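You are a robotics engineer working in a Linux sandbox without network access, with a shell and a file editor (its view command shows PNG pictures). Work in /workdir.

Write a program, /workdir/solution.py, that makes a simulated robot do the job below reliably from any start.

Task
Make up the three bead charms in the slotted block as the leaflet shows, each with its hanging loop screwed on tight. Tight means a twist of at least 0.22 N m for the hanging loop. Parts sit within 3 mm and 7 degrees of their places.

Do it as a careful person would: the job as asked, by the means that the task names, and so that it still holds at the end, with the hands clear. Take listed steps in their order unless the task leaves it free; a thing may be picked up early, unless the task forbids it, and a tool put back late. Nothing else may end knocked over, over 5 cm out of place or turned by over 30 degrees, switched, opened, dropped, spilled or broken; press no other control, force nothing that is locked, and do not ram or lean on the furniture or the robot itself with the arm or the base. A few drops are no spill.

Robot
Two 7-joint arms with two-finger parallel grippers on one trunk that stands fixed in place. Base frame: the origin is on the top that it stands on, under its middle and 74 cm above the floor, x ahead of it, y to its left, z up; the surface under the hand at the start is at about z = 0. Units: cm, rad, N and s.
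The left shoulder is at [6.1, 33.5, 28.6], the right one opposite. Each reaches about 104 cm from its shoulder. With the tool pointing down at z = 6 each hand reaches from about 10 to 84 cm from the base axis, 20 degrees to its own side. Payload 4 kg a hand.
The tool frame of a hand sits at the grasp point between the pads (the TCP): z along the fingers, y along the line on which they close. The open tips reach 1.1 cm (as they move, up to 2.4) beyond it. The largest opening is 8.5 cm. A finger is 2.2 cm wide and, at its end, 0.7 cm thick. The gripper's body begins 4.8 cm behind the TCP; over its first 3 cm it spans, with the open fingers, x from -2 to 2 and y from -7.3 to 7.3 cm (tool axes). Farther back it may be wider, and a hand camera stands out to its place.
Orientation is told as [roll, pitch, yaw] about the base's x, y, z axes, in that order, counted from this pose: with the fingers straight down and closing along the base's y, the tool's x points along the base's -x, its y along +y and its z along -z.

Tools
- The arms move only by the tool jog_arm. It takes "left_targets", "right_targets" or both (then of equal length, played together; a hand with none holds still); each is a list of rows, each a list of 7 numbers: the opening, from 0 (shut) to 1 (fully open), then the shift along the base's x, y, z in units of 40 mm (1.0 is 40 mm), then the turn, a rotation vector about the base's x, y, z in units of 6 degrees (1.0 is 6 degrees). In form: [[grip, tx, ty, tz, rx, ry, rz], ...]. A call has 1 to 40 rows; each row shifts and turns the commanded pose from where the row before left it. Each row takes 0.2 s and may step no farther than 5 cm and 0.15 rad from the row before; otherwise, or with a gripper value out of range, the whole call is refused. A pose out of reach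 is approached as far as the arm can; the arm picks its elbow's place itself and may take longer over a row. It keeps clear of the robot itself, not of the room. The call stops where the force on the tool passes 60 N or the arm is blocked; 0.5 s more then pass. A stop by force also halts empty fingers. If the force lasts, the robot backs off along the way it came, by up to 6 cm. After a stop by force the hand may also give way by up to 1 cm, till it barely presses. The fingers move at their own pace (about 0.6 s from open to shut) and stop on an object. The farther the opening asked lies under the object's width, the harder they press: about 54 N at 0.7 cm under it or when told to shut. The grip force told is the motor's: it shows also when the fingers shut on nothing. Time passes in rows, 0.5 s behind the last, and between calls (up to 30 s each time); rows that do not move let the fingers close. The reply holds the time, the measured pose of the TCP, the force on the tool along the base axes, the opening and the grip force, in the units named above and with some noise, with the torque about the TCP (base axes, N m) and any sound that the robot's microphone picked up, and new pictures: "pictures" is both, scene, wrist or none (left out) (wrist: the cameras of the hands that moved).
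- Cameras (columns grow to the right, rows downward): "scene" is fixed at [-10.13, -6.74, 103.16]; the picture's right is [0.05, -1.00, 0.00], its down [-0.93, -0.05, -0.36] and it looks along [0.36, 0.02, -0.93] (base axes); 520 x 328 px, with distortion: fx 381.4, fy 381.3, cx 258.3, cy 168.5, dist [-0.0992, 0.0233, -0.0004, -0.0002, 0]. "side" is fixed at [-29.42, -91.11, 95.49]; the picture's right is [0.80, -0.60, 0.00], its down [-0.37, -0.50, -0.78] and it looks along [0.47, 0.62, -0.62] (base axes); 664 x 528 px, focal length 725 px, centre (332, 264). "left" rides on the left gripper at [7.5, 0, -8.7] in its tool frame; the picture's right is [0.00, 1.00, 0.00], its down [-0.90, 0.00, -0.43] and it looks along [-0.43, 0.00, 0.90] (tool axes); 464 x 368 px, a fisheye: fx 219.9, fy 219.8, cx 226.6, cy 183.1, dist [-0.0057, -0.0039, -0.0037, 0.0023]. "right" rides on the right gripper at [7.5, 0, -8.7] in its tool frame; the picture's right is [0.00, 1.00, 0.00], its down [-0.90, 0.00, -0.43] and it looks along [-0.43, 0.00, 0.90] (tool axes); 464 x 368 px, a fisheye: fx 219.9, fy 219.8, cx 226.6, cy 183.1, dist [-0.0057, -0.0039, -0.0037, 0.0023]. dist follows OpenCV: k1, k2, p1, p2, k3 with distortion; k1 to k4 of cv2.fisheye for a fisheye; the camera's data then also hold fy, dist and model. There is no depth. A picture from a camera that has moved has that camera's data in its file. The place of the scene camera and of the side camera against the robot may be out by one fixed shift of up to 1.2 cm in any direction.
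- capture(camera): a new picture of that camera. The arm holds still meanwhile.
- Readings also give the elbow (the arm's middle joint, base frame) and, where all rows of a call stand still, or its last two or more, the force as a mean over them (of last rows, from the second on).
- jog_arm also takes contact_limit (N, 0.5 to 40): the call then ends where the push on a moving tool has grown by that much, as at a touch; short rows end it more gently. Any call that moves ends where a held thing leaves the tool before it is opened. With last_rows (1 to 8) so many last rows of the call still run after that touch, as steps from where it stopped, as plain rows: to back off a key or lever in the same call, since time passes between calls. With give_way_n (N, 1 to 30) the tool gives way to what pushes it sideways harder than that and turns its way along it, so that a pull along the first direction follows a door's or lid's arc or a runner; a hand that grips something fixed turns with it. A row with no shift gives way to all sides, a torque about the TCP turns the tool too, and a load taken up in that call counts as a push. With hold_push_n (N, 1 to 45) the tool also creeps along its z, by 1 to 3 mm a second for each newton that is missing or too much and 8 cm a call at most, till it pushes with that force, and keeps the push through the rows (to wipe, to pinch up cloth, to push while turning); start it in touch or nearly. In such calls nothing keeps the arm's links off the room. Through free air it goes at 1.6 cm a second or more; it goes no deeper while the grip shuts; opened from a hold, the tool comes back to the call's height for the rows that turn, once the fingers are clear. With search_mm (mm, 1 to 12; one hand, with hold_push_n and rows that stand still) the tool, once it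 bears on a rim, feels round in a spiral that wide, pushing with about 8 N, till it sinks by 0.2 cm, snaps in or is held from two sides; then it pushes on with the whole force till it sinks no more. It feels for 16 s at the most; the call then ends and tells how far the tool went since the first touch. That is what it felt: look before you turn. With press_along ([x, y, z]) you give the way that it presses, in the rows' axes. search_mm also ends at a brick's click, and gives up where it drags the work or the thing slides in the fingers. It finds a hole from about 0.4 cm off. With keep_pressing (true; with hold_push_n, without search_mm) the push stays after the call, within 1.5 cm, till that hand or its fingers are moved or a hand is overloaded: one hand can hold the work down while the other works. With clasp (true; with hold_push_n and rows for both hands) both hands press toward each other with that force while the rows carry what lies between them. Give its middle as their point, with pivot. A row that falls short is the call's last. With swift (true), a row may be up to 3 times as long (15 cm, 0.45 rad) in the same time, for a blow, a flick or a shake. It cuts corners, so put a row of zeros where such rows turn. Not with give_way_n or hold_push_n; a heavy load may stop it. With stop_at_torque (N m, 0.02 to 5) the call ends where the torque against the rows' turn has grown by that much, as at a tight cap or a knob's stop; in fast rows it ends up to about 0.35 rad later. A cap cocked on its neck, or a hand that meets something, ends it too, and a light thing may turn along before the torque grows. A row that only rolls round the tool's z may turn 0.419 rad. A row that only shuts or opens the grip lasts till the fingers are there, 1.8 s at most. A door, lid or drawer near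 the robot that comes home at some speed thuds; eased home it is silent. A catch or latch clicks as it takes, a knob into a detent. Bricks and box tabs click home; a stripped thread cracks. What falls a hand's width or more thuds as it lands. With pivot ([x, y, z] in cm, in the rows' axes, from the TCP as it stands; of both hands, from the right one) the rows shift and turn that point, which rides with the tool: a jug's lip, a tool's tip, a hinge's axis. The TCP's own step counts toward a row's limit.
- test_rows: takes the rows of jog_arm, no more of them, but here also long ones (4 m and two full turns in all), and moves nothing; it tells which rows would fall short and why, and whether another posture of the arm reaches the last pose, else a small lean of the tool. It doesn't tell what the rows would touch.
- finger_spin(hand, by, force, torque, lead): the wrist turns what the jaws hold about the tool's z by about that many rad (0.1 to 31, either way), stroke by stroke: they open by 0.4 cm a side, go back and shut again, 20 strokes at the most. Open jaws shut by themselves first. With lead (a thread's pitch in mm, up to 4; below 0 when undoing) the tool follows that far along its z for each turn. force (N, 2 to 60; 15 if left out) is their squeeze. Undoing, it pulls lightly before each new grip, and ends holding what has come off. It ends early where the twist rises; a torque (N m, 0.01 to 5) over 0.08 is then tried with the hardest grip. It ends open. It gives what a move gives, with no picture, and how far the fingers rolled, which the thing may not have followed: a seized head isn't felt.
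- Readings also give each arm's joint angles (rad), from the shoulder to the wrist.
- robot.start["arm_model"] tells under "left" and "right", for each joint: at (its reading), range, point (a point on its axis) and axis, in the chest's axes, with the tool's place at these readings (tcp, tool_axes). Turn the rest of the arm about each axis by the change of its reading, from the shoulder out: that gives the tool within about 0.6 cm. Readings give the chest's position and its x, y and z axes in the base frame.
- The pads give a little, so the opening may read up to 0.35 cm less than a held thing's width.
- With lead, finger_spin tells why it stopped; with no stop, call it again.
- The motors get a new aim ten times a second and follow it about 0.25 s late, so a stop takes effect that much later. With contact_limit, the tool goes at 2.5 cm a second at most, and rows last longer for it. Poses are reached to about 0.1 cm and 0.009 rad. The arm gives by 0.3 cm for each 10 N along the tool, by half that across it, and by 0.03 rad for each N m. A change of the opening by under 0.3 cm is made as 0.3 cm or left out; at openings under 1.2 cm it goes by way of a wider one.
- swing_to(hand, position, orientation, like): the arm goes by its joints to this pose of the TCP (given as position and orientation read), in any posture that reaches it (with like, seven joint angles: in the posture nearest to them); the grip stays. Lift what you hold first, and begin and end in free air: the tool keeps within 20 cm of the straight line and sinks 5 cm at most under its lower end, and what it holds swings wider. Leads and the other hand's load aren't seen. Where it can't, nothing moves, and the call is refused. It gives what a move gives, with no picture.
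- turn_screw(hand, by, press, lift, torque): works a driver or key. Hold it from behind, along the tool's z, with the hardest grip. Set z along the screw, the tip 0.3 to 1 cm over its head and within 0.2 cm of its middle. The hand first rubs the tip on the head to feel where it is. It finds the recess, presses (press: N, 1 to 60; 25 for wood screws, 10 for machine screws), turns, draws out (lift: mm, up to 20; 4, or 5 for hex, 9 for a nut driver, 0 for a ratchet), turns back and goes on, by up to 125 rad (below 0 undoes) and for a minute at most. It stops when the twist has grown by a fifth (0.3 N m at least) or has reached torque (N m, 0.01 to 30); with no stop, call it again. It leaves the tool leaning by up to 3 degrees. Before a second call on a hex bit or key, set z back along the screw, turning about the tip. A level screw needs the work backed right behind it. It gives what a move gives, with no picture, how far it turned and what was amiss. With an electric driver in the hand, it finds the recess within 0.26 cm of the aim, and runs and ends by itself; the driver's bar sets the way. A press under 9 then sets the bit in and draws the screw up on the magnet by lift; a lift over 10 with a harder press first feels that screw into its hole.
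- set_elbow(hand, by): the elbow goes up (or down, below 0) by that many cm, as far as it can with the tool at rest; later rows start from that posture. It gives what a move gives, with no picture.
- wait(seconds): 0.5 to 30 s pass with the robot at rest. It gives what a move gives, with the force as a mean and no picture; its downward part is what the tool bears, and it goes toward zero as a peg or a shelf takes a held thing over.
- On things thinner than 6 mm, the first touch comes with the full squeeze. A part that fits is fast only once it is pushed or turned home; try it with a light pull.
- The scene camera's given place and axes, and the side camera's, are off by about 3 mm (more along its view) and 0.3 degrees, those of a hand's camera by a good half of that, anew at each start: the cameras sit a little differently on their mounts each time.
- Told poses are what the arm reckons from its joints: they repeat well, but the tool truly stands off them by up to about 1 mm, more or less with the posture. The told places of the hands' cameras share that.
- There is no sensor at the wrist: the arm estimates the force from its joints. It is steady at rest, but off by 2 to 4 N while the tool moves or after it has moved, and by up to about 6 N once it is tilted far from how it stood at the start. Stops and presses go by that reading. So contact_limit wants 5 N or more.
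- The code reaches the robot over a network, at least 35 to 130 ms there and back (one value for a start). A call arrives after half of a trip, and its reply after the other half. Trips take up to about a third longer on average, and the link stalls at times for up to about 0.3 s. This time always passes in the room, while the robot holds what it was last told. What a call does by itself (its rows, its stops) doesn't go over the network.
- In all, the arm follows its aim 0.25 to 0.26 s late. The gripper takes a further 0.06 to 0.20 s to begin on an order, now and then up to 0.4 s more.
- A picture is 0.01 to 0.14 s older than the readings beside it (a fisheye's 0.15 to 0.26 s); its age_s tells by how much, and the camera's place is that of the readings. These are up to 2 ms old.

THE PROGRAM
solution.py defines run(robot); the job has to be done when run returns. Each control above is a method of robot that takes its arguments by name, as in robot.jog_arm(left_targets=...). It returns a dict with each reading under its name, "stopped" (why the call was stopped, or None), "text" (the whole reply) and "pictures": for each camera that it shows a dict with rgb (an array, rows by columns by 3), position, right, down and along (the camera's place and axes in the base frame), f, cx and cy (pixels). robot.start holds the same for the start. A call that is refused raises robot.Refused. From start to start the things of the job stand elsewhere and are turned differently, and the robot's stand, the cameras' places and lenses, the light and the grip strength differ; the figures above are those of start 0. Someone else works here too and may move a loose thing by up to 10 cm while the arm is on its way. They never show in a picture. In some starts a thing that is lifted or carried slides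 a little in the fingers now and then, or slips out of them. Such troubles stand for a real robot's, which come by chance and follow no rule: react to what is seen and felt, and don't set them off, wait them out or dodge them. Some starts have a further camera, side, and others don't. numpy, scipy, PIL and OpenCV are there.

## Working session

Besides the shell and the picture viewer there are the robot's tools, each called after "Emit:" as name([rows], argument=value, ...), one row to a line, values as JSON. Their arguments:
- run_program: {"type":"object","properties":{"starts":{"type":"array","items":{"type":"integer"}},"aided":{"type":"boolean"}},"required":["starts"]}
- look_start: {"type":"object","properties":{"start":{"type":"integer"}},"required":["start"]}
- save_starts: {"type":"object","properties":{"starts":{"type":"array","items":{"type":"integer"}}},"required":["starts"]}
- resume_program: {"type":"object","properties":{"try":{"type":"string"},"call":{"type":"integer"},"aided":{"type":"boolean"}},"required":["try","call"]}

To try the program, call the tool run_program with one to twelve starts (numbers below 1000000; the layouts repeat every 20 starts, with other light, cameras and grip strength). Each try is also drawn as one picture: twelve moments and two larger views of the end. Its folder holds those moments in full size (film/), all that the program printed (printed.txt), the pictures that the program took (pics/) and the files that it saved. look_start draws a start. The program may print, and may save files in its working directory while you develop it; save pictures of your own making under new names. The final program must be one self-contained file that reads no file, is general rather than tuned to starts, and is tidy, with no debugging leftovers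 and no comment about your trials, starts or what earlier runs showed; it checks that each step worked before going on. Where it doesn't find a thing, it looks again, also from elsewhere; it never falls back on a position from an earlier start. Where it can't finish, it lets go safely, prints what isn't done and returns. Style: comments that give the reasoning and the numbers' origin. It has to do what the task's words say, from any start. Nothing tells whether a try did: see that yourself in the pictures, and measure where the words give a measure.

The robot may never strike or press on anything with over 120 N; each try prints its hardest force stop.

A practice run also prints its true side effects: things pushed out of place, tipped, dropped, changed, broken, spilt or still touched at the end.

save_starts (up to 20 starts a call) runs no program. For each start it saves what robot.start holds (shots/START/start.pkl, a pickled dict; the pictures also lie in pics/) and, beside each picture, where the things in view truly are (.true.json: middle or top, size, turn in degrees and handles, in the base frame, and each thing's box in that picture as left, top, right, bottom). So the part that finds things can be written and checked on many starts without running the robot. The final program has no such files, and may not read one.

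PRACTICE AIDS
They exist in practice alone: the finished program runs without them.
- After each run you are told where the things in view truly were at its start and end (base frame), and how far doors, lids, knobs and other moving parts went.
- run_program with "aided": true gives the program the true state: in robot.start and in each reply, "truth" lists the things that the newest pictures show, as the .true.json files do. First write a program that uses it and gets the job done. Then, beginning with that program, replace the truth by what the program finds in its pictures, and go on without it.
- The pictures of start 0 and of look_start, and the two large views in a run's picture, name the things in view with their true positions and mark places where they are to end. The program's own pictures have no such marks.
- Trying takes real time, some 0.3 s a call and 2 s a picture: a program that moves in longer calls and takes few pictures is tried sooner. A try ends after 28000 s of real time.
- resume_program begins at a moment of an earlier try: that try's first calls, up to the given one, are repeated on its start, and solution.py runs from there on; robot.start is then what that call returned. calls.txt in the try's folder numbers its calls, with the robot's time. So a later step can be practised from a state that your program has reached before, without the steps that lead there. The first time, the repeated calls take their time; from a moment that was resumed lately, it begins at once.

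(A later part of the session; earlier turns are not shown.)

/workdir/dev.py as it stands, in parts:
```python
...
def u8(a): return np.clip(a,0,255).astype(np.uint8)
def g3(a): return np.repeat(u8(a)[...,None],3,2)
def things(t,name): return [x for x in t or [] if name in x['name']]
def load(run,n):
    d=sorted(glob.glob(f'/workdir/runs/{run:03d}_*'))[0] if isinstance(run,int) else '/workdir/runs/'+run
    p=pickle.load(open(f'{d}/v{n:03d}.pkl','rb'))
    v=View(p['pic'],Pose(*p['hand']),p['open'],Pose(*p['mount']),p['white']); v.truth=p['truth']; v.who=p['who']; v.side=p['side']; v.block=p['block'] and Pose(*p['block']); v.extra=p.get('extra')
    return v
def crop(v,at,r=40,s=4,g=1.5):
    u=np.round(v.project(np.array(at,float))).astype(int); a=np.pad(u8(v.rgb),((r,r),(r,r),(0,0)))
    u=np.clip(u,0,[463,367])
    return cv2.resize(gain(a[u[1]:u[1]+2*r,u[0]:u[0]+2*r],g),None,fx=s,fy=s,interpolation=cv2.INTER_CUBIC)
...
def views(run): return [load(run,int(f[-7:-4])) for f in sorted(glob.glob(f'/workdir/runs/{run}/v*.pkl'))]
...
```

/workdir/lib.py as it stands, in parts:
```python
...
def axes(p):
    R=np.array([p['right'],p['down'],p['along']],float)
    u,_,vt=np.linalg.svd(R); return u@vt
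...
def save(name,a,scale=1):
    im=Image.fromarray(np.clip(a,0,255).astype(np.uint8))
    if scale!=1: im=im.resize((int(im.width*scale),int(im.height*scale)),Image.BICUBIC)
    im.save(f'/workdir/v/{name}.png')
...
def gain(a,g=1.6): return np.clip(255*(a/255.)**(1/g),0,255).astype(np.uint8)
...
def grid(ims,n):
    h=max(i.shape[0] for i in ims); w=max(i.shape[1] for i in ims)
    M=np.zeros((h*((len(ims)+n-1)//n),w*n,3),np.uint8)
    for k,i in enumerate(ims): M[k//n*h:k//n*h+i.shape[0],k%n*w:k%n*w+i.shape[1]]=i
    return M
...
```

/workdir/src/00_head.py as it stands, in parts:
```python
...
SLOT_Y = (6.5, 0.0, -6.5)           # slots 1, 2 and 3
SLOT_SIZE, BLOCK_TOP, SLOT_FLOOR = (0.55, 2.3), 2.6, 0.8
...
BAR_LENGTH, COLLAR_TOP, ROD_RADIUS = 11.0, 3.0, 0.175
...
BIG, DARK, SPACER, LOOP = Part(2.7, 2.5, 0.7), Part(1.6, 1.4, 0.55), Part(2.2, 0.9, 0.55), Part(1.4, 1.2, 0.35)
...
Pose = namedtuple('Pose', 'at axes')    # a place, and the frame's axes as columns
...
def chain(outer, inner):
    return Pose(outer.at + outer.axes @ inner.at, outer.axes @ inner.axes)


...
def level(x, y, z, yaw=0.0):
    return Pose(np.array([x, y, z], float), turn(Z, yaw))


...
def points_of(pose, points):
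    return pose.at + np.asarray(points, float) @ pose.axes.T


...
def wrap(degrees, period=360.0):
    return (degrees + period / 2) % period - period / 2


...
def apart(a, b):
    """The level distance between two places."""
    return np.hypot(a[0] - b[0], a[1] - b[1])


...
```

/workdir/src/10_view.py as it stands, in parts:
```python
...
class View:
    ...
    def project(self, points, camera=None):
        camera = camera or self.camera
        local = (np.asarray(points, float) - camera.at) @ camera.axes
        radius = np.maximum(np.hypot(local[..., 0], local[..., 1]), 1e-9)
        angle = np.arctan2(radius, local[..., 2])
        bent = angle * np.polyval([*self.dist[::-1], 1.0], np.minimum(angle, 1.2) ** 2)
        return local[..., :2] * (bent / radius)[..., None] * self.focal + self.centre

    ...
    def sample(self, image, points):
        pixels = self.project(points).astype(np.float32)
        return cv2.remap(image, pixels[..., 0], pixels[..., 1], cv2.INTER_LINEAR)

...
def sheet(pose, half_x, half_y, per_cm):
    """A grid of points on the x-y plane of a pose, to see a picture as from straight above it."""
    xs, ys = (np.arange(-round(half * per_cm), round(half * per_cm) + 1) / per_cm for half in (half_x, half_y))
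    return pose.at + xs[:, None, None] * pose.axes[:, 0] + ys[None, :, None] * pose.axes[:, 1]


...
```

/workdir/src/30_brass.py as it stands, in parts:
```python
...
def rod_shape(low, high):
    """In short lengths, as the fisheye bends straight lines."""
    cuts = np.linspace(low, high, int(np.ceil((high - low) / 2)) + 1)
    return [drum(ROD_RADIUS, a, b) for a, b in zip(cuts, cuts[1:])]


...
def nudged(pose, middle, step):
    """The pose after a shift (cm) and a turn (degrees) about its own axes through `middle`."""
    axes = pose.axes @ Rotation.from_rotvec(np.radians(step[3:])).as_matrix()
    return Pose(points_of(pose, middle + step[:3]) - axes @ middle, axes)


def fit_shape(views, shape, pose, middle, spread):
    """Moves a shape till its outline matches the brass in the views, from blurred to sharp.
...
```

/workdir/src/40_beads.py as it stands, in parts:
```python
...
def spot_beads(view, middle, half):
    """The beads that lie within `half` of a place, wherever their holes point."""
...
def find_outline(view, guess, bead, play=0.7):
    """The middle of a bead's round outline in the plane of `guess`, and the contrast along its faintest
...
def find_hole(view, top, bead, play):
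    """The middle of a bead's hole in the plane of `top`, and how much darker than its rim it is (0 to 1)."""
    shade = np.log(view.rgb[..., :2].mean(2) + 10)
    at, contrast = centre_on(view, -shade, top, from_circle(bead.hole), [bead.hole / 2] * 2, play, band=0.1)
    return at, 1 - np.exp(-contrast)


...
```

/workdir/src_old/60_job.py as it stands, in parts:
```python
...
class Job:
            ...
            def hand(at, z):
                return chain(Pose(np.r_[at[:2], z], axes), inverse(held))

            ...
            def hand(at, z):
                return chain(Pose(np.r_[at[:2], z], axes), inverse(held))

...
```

```bash
cd /workdir; awk '/===== bar3/{f=1} /===== dark1/{f=0} f' runs/026_start1/log.txt | cut -c1-250 | tail -9;  awk '/===== dark2/{f=1} /===== dark3/{f=0} f' runs/026_start1/log.txt | grep -v "beads \["| cut -c1-250; grep -h "change thread" runs/026*/log.txt | awk '{print $NF}' | sort -n | tr '\n' ' '; echo; grep -h "change has" runs/026*/log.txt | awk '{printf "%s ",$NF}'; grep SLID runs/026*/log.txt | cut -c1-220
```

```text
[250s v21]    fit fetch_bar <[30.32  9.25  2.2 ] z[1.0, 0.08, 0.0] h5> 0.97 moved [0.09 0.01 0.  ]
[260s v21]    shut fetch_bar/lift 0.36
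[261s v21] lifted l [36.46  9.65  7.35] [ 5. 45.  0.] q[ 21  56  -3  80 -17  85 160] F[ 0.9  1.4 -2.7] o0.36 held <[3.59 0.07 5.14] z[-0.71, 0.0, -0.71] h0> true-est [-0.08 -0.07 -0.04] tilt 90 yaw -85.0
[271s v21] hold true-est [-0.   -0.05 -0.05] tilt 1 yaw -95.0
[272s v22] look stand_bar/check_hold l [ 31.63 -15.61  10.69] [ -1. -45.   0.] q[87 46  3 98 61 52 49] F[0.  0.4 0.1] o0.36
[272s v22]    fit check_hold <[ 34.25 -15.71   3.78] z[-0.14, -0.0, 0.99] h-0> 0.86 moved [ 1.49 -0.19 -0.73]
[278s v22]    ! stand_bar/feel/send l [ 31.56 -15.68   8.78] [ -0. -45.   0.] q[87 48  3 98 62 50 46] F[-0.7  1.4 -0.2] o0.36 stopped in row 8 (left hand): CONTACT
[284s v23] look stand_bar l [ 28.75 -15.47   9.83] [ -0. -45.   0.] q[90 47  1 98 60 53 46] F[ 1.3  1.1 -0.8] o2.0
[284s v23]    fit stand_bar <[ 32.65 -15.52   0.79] z[0.0, 0.0, 1.0] h-0> 0.50 moved [0. 0. 0.]
[357s v27] ===== dark2 338r
[363s v28] look fetch/find/view_down/view_from r [ 24.99 -30.02  15.01] [150.   0.  -0.] q[  8  -1   0 142   0  38 -39] F[-2.   0.4  0.1] o2.44
[372s v29] look find/examine_bead/view_down/view_from r [ 30.01 -30.62   6.08] [60.  0. -0.] q[   6   23    0  143    0   15 -125] F[ 0.3 -2.1 -0.7] o2.44
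[372s v29]    round 0.30
[372s v29]    hole examine_bead [-0.02 -0.03  0.  ] 0.74
[372s v29] found dark <[ 26.24 -37.41   1.35] z[0.0, 0.0, 1.0] h0> true-est [-0.04  0.01 -0.15] tilt 0 yaw -150.0
[383s v29]    swung r [ 26.01 -37.37  19.97] [170.  -9.   0.] q[ -3   1   9 129   0  59   2] F[ 0.9  1.2 -2.6] o2.44
[390s v29]    ! fetch/feel/send r [ 26.09 -37.41   3.04] [170.  -9.   0.] q[ -8  31   5 142  -7  16  10] F[0.2 1.3 0.2] o2.44 stopped in row 13 (right hand): CONTACT
[391s v29]    ! fetch/feel/send r [ 26.09 -37.41   3.04] [170.  -9.   0.] q[ -8  31   5 142  -7  16  10] F[ 0.8  2.3 -0.8] o2.44 stopped in row 2 (right hand): CONTACT
[394s v29]    shut fetch/lift 1.60
[396s v29] lifted r [ 26.05 -37.41   7.19] [170.  -9.  -0.] q[ -7  22   7 140  -5  27   8] F[ 0.9  2.  -2.2] o1.6 held <[0.54 0.   1.89] z[-0.15, -0.0, -0.99] h-190> true-est [ 0.01  0.05 -0.04] tilt 0 yaw -150.0
[401s v29] hold true-est [-0.02 -0.04 -0.08] tilt 0 yaw -100.0
[402s v30] look thread_bead/check_hold r [ 30.64 -10.71  16.49] [-140.   -9.   -0.] q[ 40  20  -2 111   0  57  -2] F[ 0.6 -0.1 -0.7] o1.6
[402s v30]    hole check_hold [ 0.06  0.06 -0.  ] 0.59
[413s v30]    ! thread_bead/feel/send r [32.92 -8.82  9.37] [-140.   -8.    0.] q[ 40  30  -2 112   1  46  -3] F[1.7 1.  0.4] o1.6 stopped in row 13 (right hand): CONTACT
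[415s v30]    ! thread_bead/feel/send r [32.97 -8.8   8.55] [-140.   -8.    0.] q[ 41  31  -2 112   1  44  -3] F[ 3.1  3.3 -2.2] o1.6 stopped in row 5 (right hand): CONTACT
[418s v31] look thread_bead r [ 30.68 -10.67  16.42] [-140.   -9.    0.] q[ 40  21  -3 111   1  57  -2] F[ 3.2  1.2 -0.2] o2.48
[418s v31]    change thread_bead 0.099
0.099 0.184 0.190 0.197 0.199 0.201 0.201 0.203 0.206 0.215 0.217 0.218 0.223 0.223 0.224 0.227 0.227 0.230 0.230 0.231 0.234 0.237 0.237 0.244 0.245 0.245 0.246 0.247 0.247 0.250 0.252 0.253 0.254 0.256 0.257 0.264 0.266 0.267 0.267 0.269 0.271 0.271 0.272 0.286 0.286 0.297 0.306 0.306 0.312 0.317 0.319 0.321 0.342 0.346 0.361 0.371 0.373 0.375 0.382 0.408 0.433 
0.024 0.162 0.030 0.172 0.043 0.145 0.028 0.138 0.032 0.108 0.027 0.143 0.033 0.144 0.030 0.129 0.036 0.148 0.024 0.151 0.036 0.122 0.040 0.140 0.035 0.141 0.018 0.122 0.027 0.148 runs/026_start3/log.txt:[592s v49]    SLID spacer disc [ 0.04 -0.01 -0.36] tilt 0 yaw -27.00 at [36.1, 5.7, 18.3] r [36.08  5.66 20.  ] [-131.   -0.    0.] q[52 30  0 87  0 63 -3] F[ 1.7 -0.1  1.7] o2.16
runs/026_start3/log.txt:[769s v65]    SLID confetti bead [ 0.02 -0.03 -0.25] tilt 0 yaw 127.00 at [37.8, 7.6, 14.2] r [37.79  7.51 15.48] [-130.    0.    0.] q[52 36  0 85  0 59 -2] F[1.7 1.  2.4] o2.64
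runs/026_start8/log.txt:[793s v84]    SLID dark wooden bead [-0.04  0.03 -0.58] tilt 0 yaw 148.00 at [27.6, -12.5, 18.7] r [ 27.55 -12.53  20.01] [-140.   -1.   -0.] q[ 24   8 -21 120   4  52  -8] F[-0.2 -0.9 -1.1] o1.57
```

```bash
cd /workdir; grep -v "beads \[\|look \|brass \[\]" runs/026_start8/log.txt | cut -c1-230 | awk 'NR>2' | grep -v "fit_bar\|brass\|swung" | head -90
```

```text
[57s v5] calibrate left True <[27.79 10.99 -0.02] z[0.0, 0.0, 1.0] h0>
[88s v9] calibrate right True <[27.68 10.99 -0.02] z[0.0, 0.0, 1.0] h0>
[88s v9] ===== bar1 78r
[119s v12] found bar <[24.22 40.76  2.18] z[1.0, -0.01, 0.0] h-1> true-est [-0.02 -0.08  0.02] tilt 90 yaw -91.0
[119s v12] !!! Setback stand_bar/fetch_bar/fetch_stray_bar it lies out of reach
[144s v16] found bar <[24.11 29.06  2.13] z[1.0, -0.02, -0.0] h-1> true-est [-0.11 -0.05  0.08] tilt 90 yaw -91.0
[144s v16] !!! Setback stand_bar/fetch_bar/fetch_stray_bar it lies out of reach
[161s v18] found bar <[24.14 34.92  2.1 ] z[1.0, -0.02, -0.0] h-1> true-est [-0.04 -0.04  0.11] tilt 90 yaw -91.0
[161s v18] !!! Setback stand_bar/fetch_bar/fetch_stray_bar it lies out of reach
[576s v69] !!! Trouble stand_bar/fetch_bar/find it was not found
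[576s v69] ===== bar2 457r
[603s v72] found bar <[24.23 40.77  2.14] z[1.0, -0.02, -0.0] h-1> true-est [-0.03 -0.07  0.07] tilt 90 yaw -91.0
[622s v73]    fit fetch_bar <[24.29 40.83  2.2 ] z[1.0, -0.02, 0.0] h-1> 0.96 moved [0.06 0.07 0.  ]
[631s v73]    shut fetch_bar/lift 0.36
[632s v73] lifted l [30.58 40.38  7.57] [ 8. 44. 14.] q[-16  50 -19 103  21  77 161] F[ 0.9 -0.8 -1.5] o0.36 held <[3.55 0.02 5.4 ] z[-0.71, 0.01, -0.7] h7> true-est [-0.17 -0.1  -0.04] tilt 90 yaw -91.0
[644s v73] hold true-est [ 0.03 -0.08 -0.13] tilt 0 yaw -90.0
[644s v74]    fit check_hold <[29.07 11.17  3.93] z[-0.2, 0.0, 0.98] h0> 0.95 moved [ 1.29  0.19 -0.65]
[655s v75]    fit stand_bar <[27.79 10.99  0.78] z[-0.0, 0.0, 1.0] h0> 0.70 moved [0. 0. 0.]
[655s v75] ===== bar3 528r
[672s v77] found bar <[24.12 34.95  2.1 ] z[1.0, -0.02, -0.07] h-1> true-est [-0.   -0.02  0.47] tilt 90 yaw -91.0
[678s v77]    ! fetch_stray_bar/feel/send l [25.29 34.9   4.46] [179. -12.   0.] q[  1  28   7 141  -5  23  12] F[ 1.5 -0.8  1.8] o3.2 stopped in row 11 (left hand): CONTACT
[680s v77]    ! fetch_stray_bar/feel/send l [25.26 34.9   4.46] [179. -12.   0.] q[  1  28   7 141  -5  23  12] F[1.4 0.4 1.2] o3.2 stopped in row 3 (left hand): CONTACT
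[683s v77]    shut fetch_stray_bar/lift 2.20
[684s v77] lifted l [25.24 34.96  8.57] [179. -12.   0.] q[  3  20   9 139  -3  33  10] F[ 0.9 -0.9 -2.4] o2.2 held <[-0.53  0.    2.6 ] z[0.99, 0.0, -0.14] h-180> true-est [-0.08 -0.06  0.44] tilt 90 yaw -91.0
[684s v77] !!! Setback stand_bar/fetch_bar it has to be laid on the rails
[697s v77] let go l [25.16 40.79  8.84] [179.  -8.   0.] q[ -7  18  15 140  -3  30  25] F[ 0.6  0.9 -1. ] o3.17
[704s v79] found bar <[24.4  40.84  2.17] z[1.0, -0.03, -0.02] h-2> true-est [-0.1  -0.07  0.15] tilt 90 yaw -91.0
[719s v80]    fit fetch_bar <[24.4  40.83  2.2 ] z[1.0, -0.02, 0.0] h-1> 0.97 moved [ 0. -0.  0.]
[728s v80]    shut fetch_bar/lift 0.36
[729s v80] lifted l [30.5  40.69  7.33] [-1. 45.  0.] q[   7   50   24  103   -6   74 -158] F[ 0.8  0.4 -0.8] o0.36 held <[ 3.53 -0.07  5.07] z[-0.71, 0.01, -0.71] h-0> true-est [-0.12 -0.07 -0.03] tilt 90 yaw -92.0
[746s v80] hold true-est [-0.05  0.06 -0.1 ] tilt 1 yaw -90.0
[747s v81]    fit check_hold <[28.98  4.68  3.9 ] z[-0.11, -0.0, 0.99] h0> 0.92 moved [ 1.23  0.16 -0.63]
[752s v81]    ! stand_bar/feel/send l [26.74  4.53  8.73] [ -0. -45.   1.] q[ 94  38   3 137  81  44   9] F[0.6 2.  1.5] o0.36 stopped in row 6 (left hand): CONTACT
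[759s v82]    fit stand_bar <[27.79  4.49  0.78] z[-0.0, 0.01, 1.0] h0> 0.87 moved [0. 0. 0.]
[759s v82] ===== dark2 629r
[776s v84]    round 0.19
[776s v84]    hole examine_bead [-0.05 -0.03  0.  ] 0.56
[776s v84] found dark <[ 27.56 -12.53   1.35] z[0.0, 0.0, 1.0] h0> true-est [ 0.04  0.03 -0.15] tilt 0 yaw 148.0
[785s v84]    ! fetch/feel/send r [ 27.52 -12.58   2.88] [-140.    0.    0.] q[ 37  32  -9 134  19  14 -22] F[-0.9 -0.6  2.8] o2.48 stopped in row 12 (right hand): CONTACT
[786s v84]    ! fetch/feel/send r [ 27.55 -12.54   2.88] [-140.    0.    0.] q[ 37  32  -9 134  19  14 -22] F[ 0.  -0.4  1.8] o2.48 stopped in row 2 (right hand): CONTACT
[790s v84]    shut fetch/lift 1.60
[791s v84] lifted r [ 27.54 -12.58   7.09] [-140.   -0.    0.] q[ 32  25 -14 132  15  25 -19] F[ 1.5 -2.4 -1.4] o1.6 held <[0.06 0.   1.8 ] z[-0.0, 0.0, -1.0] h-140> true-est [ 0.02  0.05 -0.09] tilt 0 yaw 147.0
[793s v84]    SLID dark wooden bead [-0.04  0.03 -0.58] tilt 0 yaw 148.00 at [27.6, -12.5, 18.7] r [ 27.55 -12.53  20.01] [-140.   -1.   -0.] q[ 24   8 -21 120   4  52  -8] F[-0.2 -0.9 -1.1] o1.57
[797s v84] hold true-est [-0.02 -0.05  0.48] tilt 0 yaw 168.0
[798s v85]    hole check_hold [-0.21 -0.41  0.  ] 0.78
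[798s v85] !!! Setback thread_bead/check_hold it has slid in the fingers
[803s v86] free spot [15.  7.  0.]
[814s v86]    ! let_go/feel/send r [14.92  6.91  2.42] [-105.    0.    0.] q[ 77  39  -1 114   1  27  -4] F[-1.2 -2.1  0.9] o1.57 stopped in row 23 (right hand): CONTACT
[815s v86]    ! let_go/feel/send r [14.9   6.94  2.41] [-105.    0.   -0.] q[ 76  39  -1 114   1  27  -3] F[-1.5 -2.6  0.4] o1.57 stopped in row 3 (right hand): CONTACT
[817s v86] let go r [14.88  6.92  6.45] [-105.   -0.   -0.] q[ 76  34  -2 112   1  34  -3] F[ 0.1  0.  -1.5] o2.59
[823s v88]    round 0.10
[838s v90]    round 0.20
[838s v90]    hole examine_bead [-0.04 -0.05  0.  ] 0.63
[838s v90] found dark <[ 30.87 -23.09   1.35] z[0.0, 0.0, 1.0] h0> true-est [ 0.03  0.09 -0.15] tilt 0 yaw -112.0
[854s v90]    ! fetch/feel/send r [ 30.8  -23.15   2.87] [-150.    0.    0.] q[ 21  31   0 140   1  10   7] F[-1.7 -1.2  1.6] o2.59 stopped in row 13 (right hand): CONTACT
[855s v90]    ! fetch/feel/send r [ 30.85 -23.13   2.89] [-150.    0.    0.] q[ 21  31   0 140   1  10   7] F[-1.5 -0.4  1.1] o2.32 stopped in row 2 (right hand): CONTACT
[859s v90]    shut fetch/lift 1.60
[860s v90] lifted r [ 30.9  -23.1    7.08] [-150.   -0.    0.] q[ 21  22  -1 137   1  21   7] F[-1.  -0.8  0.1] o1.6 held <[0.02 0.   1.84] z[-0.0, 0.0, -1.0] h-150> true-est [-0.01 -0.   -0.04] tilt 0 yaw -113.0
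[865s v90] hold true-est [-0.01  0.04 -0.05] tilt 0 yaw -82.0
[866s v91]    hole check_hold [ 0.03 -0.01  0.  ] 0.75
[881s v92]    change thread_bead 0.223
[881s v92] ===== dark3 784r
[961s v101]    round 0.06
[1004s v105]    round 0.05
[1007s v106]    round 0.06
[1021s v107]    round 0.05
[1036s v109]    round 0.01
[1067s v111]    round 0.06
[1081s v112]    round 0.08
[1117s v117]    round 0.02
[1120s v118]    round 0.06
[1124s v119]    round 0.06
[1142s v121]    round 0.07
[1154s v122]    round 0.08
[1166s v123]    round 0.07
[1180s v124]    round 0.06
[1182s v125]    round 0.05
[1218s v127]    round 0.11
[1218s v127]    hole examine_bead [-0.38 -0.39  0.  ] 0.52
[1218s v127]    hole find_axis [-0.38 -0.38 -0.  ] 0.53
[1218s v127] found dark <[27.16 30.19  1.  ] z[-0.55, -0.55, 0.63] h-135> true-est [  0.64 -19.19   3.5 ] tilt 0 yaw -81.0
[1235s v127]    ! fetch/feel/send l [26.94 30.09  4.41] [-150.   -9.    0.] q[ -1  28  -3 142 -11  18 -20] F[0.3 1.8 1.7] o3.2 stopped in row 8 (left hand): CONTACT
[1236s v127]    ! fetch/feel/send l [26.92 30.1   4.42] [-150.   -9.   -0.] q[ -1  28  -2 142 -11  19 -21] F[0.6 0.2 0.3] o3.2 stopped in row 2 (left hand): CONTACT
[1240s v127]    shut fetch/lift 0.00
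[1242s v127] !!! Setback thread_bead/fetch/lift the jaws did not get it
[1336s v138]    round 0.09
[1379s v142]    round 0.06
[1382s v143]    round 0.06
[1396s v144]    round 0.08
[1398s v145]    round 0.03
```

```bash
cd /workdir; awk '/===== bar2/{f=1} /===== bar3/{f=0} f' runs/026_start1/log.txt | cut -c1-300 | tail -12; cat > t31.py <<'E'
from dev import *
ims=[]
for n in (23,27,30,31,34):
    v=load('026_start1',n); print(n,[(t['name'][:4],t['centre'],t['yaw'],t['tilt']) for t in v.truth if 'bar' in t['name'] or 'dark' in t['name']])
for n in (30,31):
    v=load('026_start1',n); ims.append(crop(v,(32.7,-9,7),r=70,s=3))
for n in (88,89):
    v=load('026_start8',n); ims.append(crop(v,(14.9,7,.7),r=35,s=6))
for v in views('026_start8')[92:110]:
    if v.camera.at[2]<21 and apart(v.camera.at,(21.2,-26.7))<2 or v.camera.at[2]<21 and apart(v.camera.at,(15,7))<2: ims.append(crop(v,(21.2,-26.7,.7) if v.camera.at[1]<-10 else (14.9,7,.7),r=35,s=6))
save('a',grid(ims[:6],3))
E
python3 t31.py
```

```text
[187s v16] look stand_bar/fetch_bar l [35.34 21.4   7.27] [ 5. 45.  0.] q[  1  54 -16  91  -1  80 160] F[-0.1 -0.2 -1.4] o1.6
[187s v16]    fit fetch_bar <[29.37 20.93  2.2 ] z[1.0, 0.08, 0.0] h5> 0.96 moved [0.1 0.  0. ]
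[196s v16]    shut fetch_bar/lift 0.36
[198s v16] lifted l [35.33 21.4   7.26] [ 5. 45. -0.] q[  0  54 -17  91  -1  80 160] F[ 0.8  1.4 -3.4] o0.36 held <[3.49 0.03 5.03] z[-0.71, -0.0, -0.71] h0> true-est [-0.11  0.04  0.02] tilt 88 yaw -85.0
[208s v16] hold true-est [-0.06  0.04 -0.12] tilt 2 yaw -89.0
[210s v17] look stand_bar/check_hold l [31.58 -8.99 10.61] [ -1. -45.  -0.] q[ 87  41   3 112  68  47  39] F[0.  0.9 0.2] o0.36
[210s v17]    fit check_hold <[34.17 -9.06  3.83] z[-0.18, -0.0, 0.98] h-1> 0.83 moved [ 1.51 -0.07 -0.76]
[215s v17]    ! stand_bar/feel/send l [31.6  -9.05  8.7 ] [ -0. -45.  -0.] q[ 88  43   5 112  69  45  36] F[ 0.7  0.8 -0.4] o0.36 stopped in row 8 (left hand): CONTACT
[217s v17]    ! stand_bar/feel/send l [31.6  -9.05  8.7 ] [ -0. -45.  -0.] q[ 88  43   5 112  69  45  36] F[ 0.9  1.2 -0.3] o0.36 stopped in row 4 (left hand): CONTACT
[222s v17]    ! stand_bar/send l [31.35 -9.01  6.89] [ -0. -46.  -0.] q[ 89  46   6 112  72  45  31] F[1.6 0.6 0.4] o0.36 the left tool went since the first touch: [-0.26, 0.06, -1.81] | stopped in row 5 (left hand): it sank and bears again, or is held from two sides; the commanded pose is now the m
[225s v18] look stand_bar l [28.49 -8.98  9.69] [ -0. -46.  -0.] q[ 92  42   3 112  67  49  34] F[ 0.4  0.3 -2.1] o2.0
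[225s v18]    fit stand_bar <[32.68 -9.02  0.79] z[-0.0, -0.0, 1.0] h-0> 0.89 moved [0. 0. 0.]
23 [('char', [32.4, -9.0, 6.3], -90.0, 4), ('dark', [31.7, -32.6, 1.2], 160.0, 0), ('char', [32.7, -2.4, 6.3], -90.0, 0), ('dark', [26.2, -37.4, 1.2], -150.0, 0), ('char', [32.7, -15.5, 6.3], -91.0, 0), ('dark', [37.2, -42.2, 1.2], -100.0, 0)]
27 [('char', [32.4, -9.0, 6.3], -90.0, 4), ('dark', [32.7, -2.5, 4.5], -90.0, 0), ('char', [32.7, -2.5, 6.3], -90.0, 0), ('dark', [26.2, -37.4, 1.2], -150.0, 0), ('char', [32.7, -15.5, 6.3], -91.0, 0), ('dark', [37.2, -42.2, 1.2], -100.0, 0)]
30 [('char', [32.4, -9.0, 6.3], -90.0, 4), ('dark', [32.7, -2.5, 4.5], -90.0, 0), ('char', [32.7, -2.5, 6.3], -90.0, 0), ('dark', [30.8, -10.6, 14.4], -100.0, 0), ('char', [32.7, -15.5, 6.3], -91.0, 0), ('dark', [37.2, -42.2, 1.2], -100.0, 0)]
31 [('char', [32.5, -9.0, 6.3], -90.0, 2), ('dark', [32.7, -2.5, 4.5], -90.0, 0), ('char', [32.7, -2.5, 6.3], -90.0, 0), ('dark', [44.1, -1.9, 0.8], 71.0, 90), ('char', [32.7, -15.5, 6.3], -91.0, 0), ('dark', [37.2, -42.2, 1.2], -100.0, 0)]
34 [('char', [32.5, -9.0, 6.3], -90.0, 2), ('dark', [32.7, -2.5, 4.5], -90.0, 0), ('char', [32.7, -2.5, 6.3], -90.0, 0), ('dark', [44.1, -1.9, 0.8], 71.0, 90), ('char', [32.7, -15.5, 6.3], -91.0, 0), ('dark', [30.8, -17.1, 14.5], -10.0, 0)]
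```

View /workdir/v/a.png

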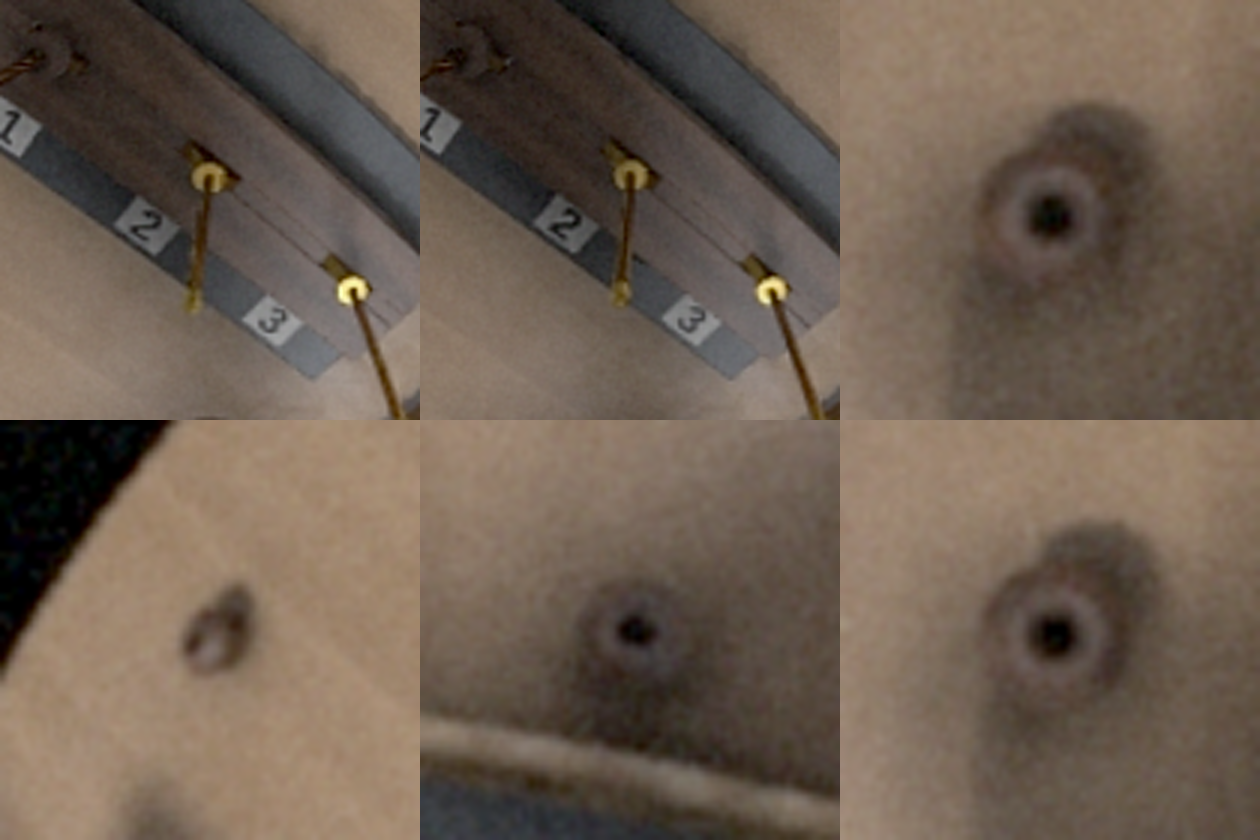

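```bash
cd /workdir; cat > t32.py <<'E'
from dev import *
import os
rows=[]
for d in sorted(glob.glob('runs/02[1-6]_*')):
    run=os.path.basename(d)
    for f in sorted(glob.glob(d+'/v*.pkl')):
        p=pickle.load(open(f,'rb')); cam=chain(Pose(*p['hand']),Pose(*p['mount'])).at
        if 'view_down' not in p['who'] or not p['block'] or p['open']<1.9 or 'free_spot' in p['who'] or cam[2]>21: continue
        v=load(run,int(f[-7:-4]))
        S_=[s for s in spot_beads(v,cam*(1,1,0),2.5) if s.name=='dark']
        T=[t for t in things(v.truth,'dark') if t['centre'][2]<3 and np.abs(t['centre']-cam)[:2].max()<2.3]
        if T and not S_: print('MISSED',run,f[-7:-4],T[0]['centre'])
        for s in S_[:1]:
            t=[t for t in T if apart(t['centre'],s.at)<.9]
            b=DARK; mid,r=find_outline(v,level(*s.at[:2],.3+b.height/2),b); h,c=find_hole(v,level(*mid[:2],.3+b.height),b,.5)
            col=np.median(v.sample(v.rgb,sheet(level(*mid),.55,.55,20)).reshape(-1,3),axis=0); hue=wrap(cv2.cvtColor(np.float32(col)[None,None],cv2.COLOR_RGB2HSV)[0,0,0])
            rows.append((bool(t),run,f[-7:-4],np.array([s.strength,r,hue,c,apart(h,mid),apart(mid,t[0]['centre']) if t else 0,*mid[:2]]),t and t[0]['centre'][2]))
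print('strength round hue hole holeoff err x y')
for r in rows:
    if (r[0] and r[4]<1) or (not r[0] and r[3][2]<29 and r[3][1]>.035): print(*r)
A=np.array([r[3] for r in rows if r[0] and r[4]>1]); print(len(A),A.min(0),A.max(0))
print('rod lean')
E=[]
for run in ('026_start1','026_start0','026_start3','026_start6','026_start10'):
    k=0
    for v in views(run):
        if v.who[-2:]==['thread_bead','check_hold']:
            t=min(things(v.truth,'bar'),key=lambda t:apart(t['centre'],v.hand.at+2.5*v.hand.axes[:,0])) ; slot=int(np.argmin([abs(v.block.at[1]+y-t['centre'][1]) for y in SLOT_Y]))
            top=max([3.8]+[x['centre'][2]+{'d':.7,'s':.45,'c':1.25}[x['name'][0]] for x in v.truth if apart(x['centre'],t['centre'])<.8 and 'bar' not in x['name'] and x['centre'][2]<12])
            seat=chain(v.block,level(0,SLOT_Y[slot],SLOT_FLOOR))
            fits=[fit_shape([v],rod_shape(top-SLOT_FLOOR+.3,BAR_LENGTH),nudged(seat,Z*.9,np.array([0,0,0,0,a,0])),(0,0,.9),(0,0,0,1.,3,0)) for a in (0,-3,3)]
            p,q=max(fits,key=lambda f:f[1]); tip=points_of(p,(0,0,11))-points_of(seat,(0,0,11))
            E.append((*tip[:2],q,fits[0][1]))
            if t['tilt'] or np.abs(tip[:2]).max()>.15 or q<.6: print(run,k,top,t['tilt'],tip[:2],np.array([f[1] for f in fits]))
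            k+=1
print(np.percentile(E,[0,10,50,90,100],axis=0))
E
python3 t32.py
```

```text
MISSED 026_start8 094 [21.2, -26.7, 0.7]
strength round hue hole holeoff err x y
True 024_start5 038 [  1.78   0.14  22.19   0.68   0.02   0.08  20.93 -43.87] 0.7
False 025_start0 147 [ 1.2   0.05 22.58  0.36  0.56  0.   27.66 -9.24] []
False 025_start0 198 [  2.55   0.13  24.26   0.19   0.27   0.    43.28 -45.94] []
False 025_start3 090 [  1.     0.14  26.62   0.     0.     0.    42.71 -18.17] []
False 025_start3 118 [  1.11   0.12  27.25   0.     0.     0.    42.78 -17.78] []
False 025_start3 298 [  1.08   0.14  24.44   0.     0.     0.    42.77 -18.16] []
False 025_start3 359 [  1.16   0.11  25.76   0.     0.     0.    42.73 -18.07] []
False 025_start3 484 [ 1.72  0.05 24.95  0.    0.    0.   30.    5.75] []
False 025_start6 196 [  1.62   0.06  25.03   0.     0.     0.    31.44 -19.76] []
False 025_start6 274 [  1.38   0.04  24.27   0.32   0.38   0.    32.2  -19.92] []
False 026_start8 045 [  1.98   0.05 -88.59   0.46   0.5    0.    27.2   36.02] []
False 026_start8 055 [ 1.09  0.04 24.84  0.34  0.58  0.   29.   21.31] []
True 026_start8 088 [ 1.45  0.1  20.83  0.6   0.56  0.51 15.19  7.42] 0.7
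True 026_start8 101 [ 1.65  0.06 21.69  0.63  0.56  0.51 15.22  7.39] 0.7
False 026_start8 105 [ 1.6   0.05 23.15  0.37  0.49  0.   28.11 21.29] []
False 026_start8 106 [ 1.78  0.06 23.6   0.    0.    0.   26.94 21.24] []
False 026_start8 107 [ 1.62  0.1  28.91  0.    0.    0.   33.36 26.89] []
False 026_start8 111 [ 1.95  0.06 23.81  0.    0.    0.   26.86 21.29] []
True 026_start8 112 [ 1.57  0.08 21.97  0.6   0.56  0.52 15.2   7.42] 0.7
False 026_start8 119 [   1.76    0.07 -124.61    0.51    0.57    0.     27.17   30.23] []
False 026_start8 123 [ 1.83  0.07 28.86  0.32  0.47  0.   33.43 26.88] []
False 026_start8 124 [ 1.95  0.06 22.07  0.    0.    0.   27.   21.28] []
False 026_start8 125 [ 1.93  0.06 23.17  0.36  0.47  0.   26.88 21.24] []
False 026_start8 127 [   2.11    0.11 -119.49    0.52    0.53    0.     27.16   30.19] []
True 026_start8 129 [  1.01   0.07  19.45   0.     0.     0.97  21.04 -25.74] 0.7
True 026_start8 136 [  1.2    0.05  21.66   0.27   0.55   1.    21.52 -25.75] 0.7
True 026_start8 138 [ 1.6   0.09 22.58  0.59  0.54  0.5  15.19  7.41] 0.7
False 026_start8 142 [ 1.81  0.05 20.75  0.    0.    0.   27.08 21.25] []
False 026_start8 143 [ 2.02  0.06 23.24  0.    0.    0.   26.89 21.22] []
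False 026_start8 148 [ 1.8   0.06 25.26  0.    0.    0.   26.94 21.24] []
True 026_start8 149 [ 1.58  0.09 22.42  0.62  0.51  0.47 15.18  7.38] 0.7
False 026_start8 161 [ 1.9   0.06 22.18  0.39  0.59  0.   27.08 21.27] []
False 026_start8 163 [   1.13    0.04 -125.75    0.      0.      0.     26.36   44.21] []
False 026_start8 164 [ 1.81  0.06 22.68  0.    0.    0.   27.06 21.29] []
43 [  2.23   0.15  12.14   0.52   0.01   0.01  21.18 -42.24] [  3.01   0.3   22.49   0.79   0.1    0.11  42.26 -12.49]
rod lean
026_start1 0 3.8 0 [-0.1   0.06] [0.54 0.54 0.55]
026_start1 1 3.8 4 [-0.62  0.03] [0.87 0.87 0.6 ]
026_start1 3 5.2 0 [-0.16  0.03] [0.62 0.62 0.63]
026_start1 4 3.8 1 [-0.17  0.03] [0.66 0.66 0.08]
026_start0 2 3.8 0 [ 0.05 -0.07] [0.5  0.51 0.5 ]
026_start0 5 5.2 0 [ 0.05 -0.05] [0.38 0.4  0.38]
026_start0 8 7.75 0 [0.58 0.57] [0.62 0.52 0.6 ]
026_start0 11 8.549999999999999 0 [-0.03 -0.07] [0.55 0.54 0.54]
026_start3 6 7.75 0 [0.57 0.65] [0.64 0.64 0.68]
026_start10 1 3.8 0 [0.06 0.04] [0.58 0.58 0.58]
026_start10 2 3.8 0 [0.09 0.1 ] [0.48 0.48 0.49]
026_start10 5 5.2 0 [0.06 0.05] [0.38 0.37 0.38]
026_start10 10 8.549999999999999 0 [-0.02 -0.02] [0.41 0.41 0.41]
026_start10 11 8.549999999999999 0 [0.01 0.05] [0.18 0.23 0.19]
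[[-0.62 -0.11  0.23  0.18]
 [-0.1  -0.05  0.55  0.54]
 [ 0.    0.01  0.7   0.7 ]
 [ 0.09  0.09  0.81  0.81]
 [ 0.58  0.65  0.93  0.93]]
```

```bash
cd /workdir; cat > t33.py <<'E'
from dev import *
ims=[[],[],[]]
cases=[('026_start8',88,(14.9,7)),('026_start8',94,(21.2,-26.7)),('026_start8',129,(21.2,-26.7)),('024_start5',38,(20.9,-43.9)),('026_start8',93,(21.2,-26.7)),('026_start8',87,(14.9,7)),('026_start8',93,(27.6,-12.5)),('026_start0',26,(26.7,-22.6))]
for v in views('026_start1')[31:]:
    u=v.project(np.array([44.1,-1.9,.8]))
    if 20<u[0]<440 and 20<u[1]<300 and v.clear[int(u[1]),int(u[0])] and v.camera.at[2]<27 and apart(v.camera.at,(44.1,-1.9))<13: best=v
cases[6]=(best,0,(44.1,-1.9))
for run,n,at in cases:
    v=load(run,n) if n else run; rgb=v.sample(v.rgb,sheet(level(*at,1.0),2.5,2.5,30)); b=cv2.GaussianBlur(rgb,(0,0),3)
    r,g,bl=cv2.split(np.log(b+4)); red=(r-g)-0.5*(r-bl)
    ims[0].append(gain(u8(rgb*150/np.percentile(rgb,90)),1.3)); ims[1].append(g3(128+900*red)); ims[2].append(g3(128+300*(r-bl-.3))); print(v.camera.at.round(),v.white)
save('a',grid(sum(ims,[]),8))
E
python3 t33.py
```

```text
Traceback (most recent call last):
  File "/workdir/t33.py", line 11, in <module>
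    ims[0].append(gain(u8(rgb*150/np.percentile(rgb,90)),1.3)); ims[1].append(g3(128+900*red)); ims[2].append(g3(128+300*(r-bl-.3))); print(v.camera.at.round(),v.white)
                                                                                                                                                                ^^^^^^^
AttributeError: 'View' object has no attribute 'white'. Did you mean: 'hide'?
```

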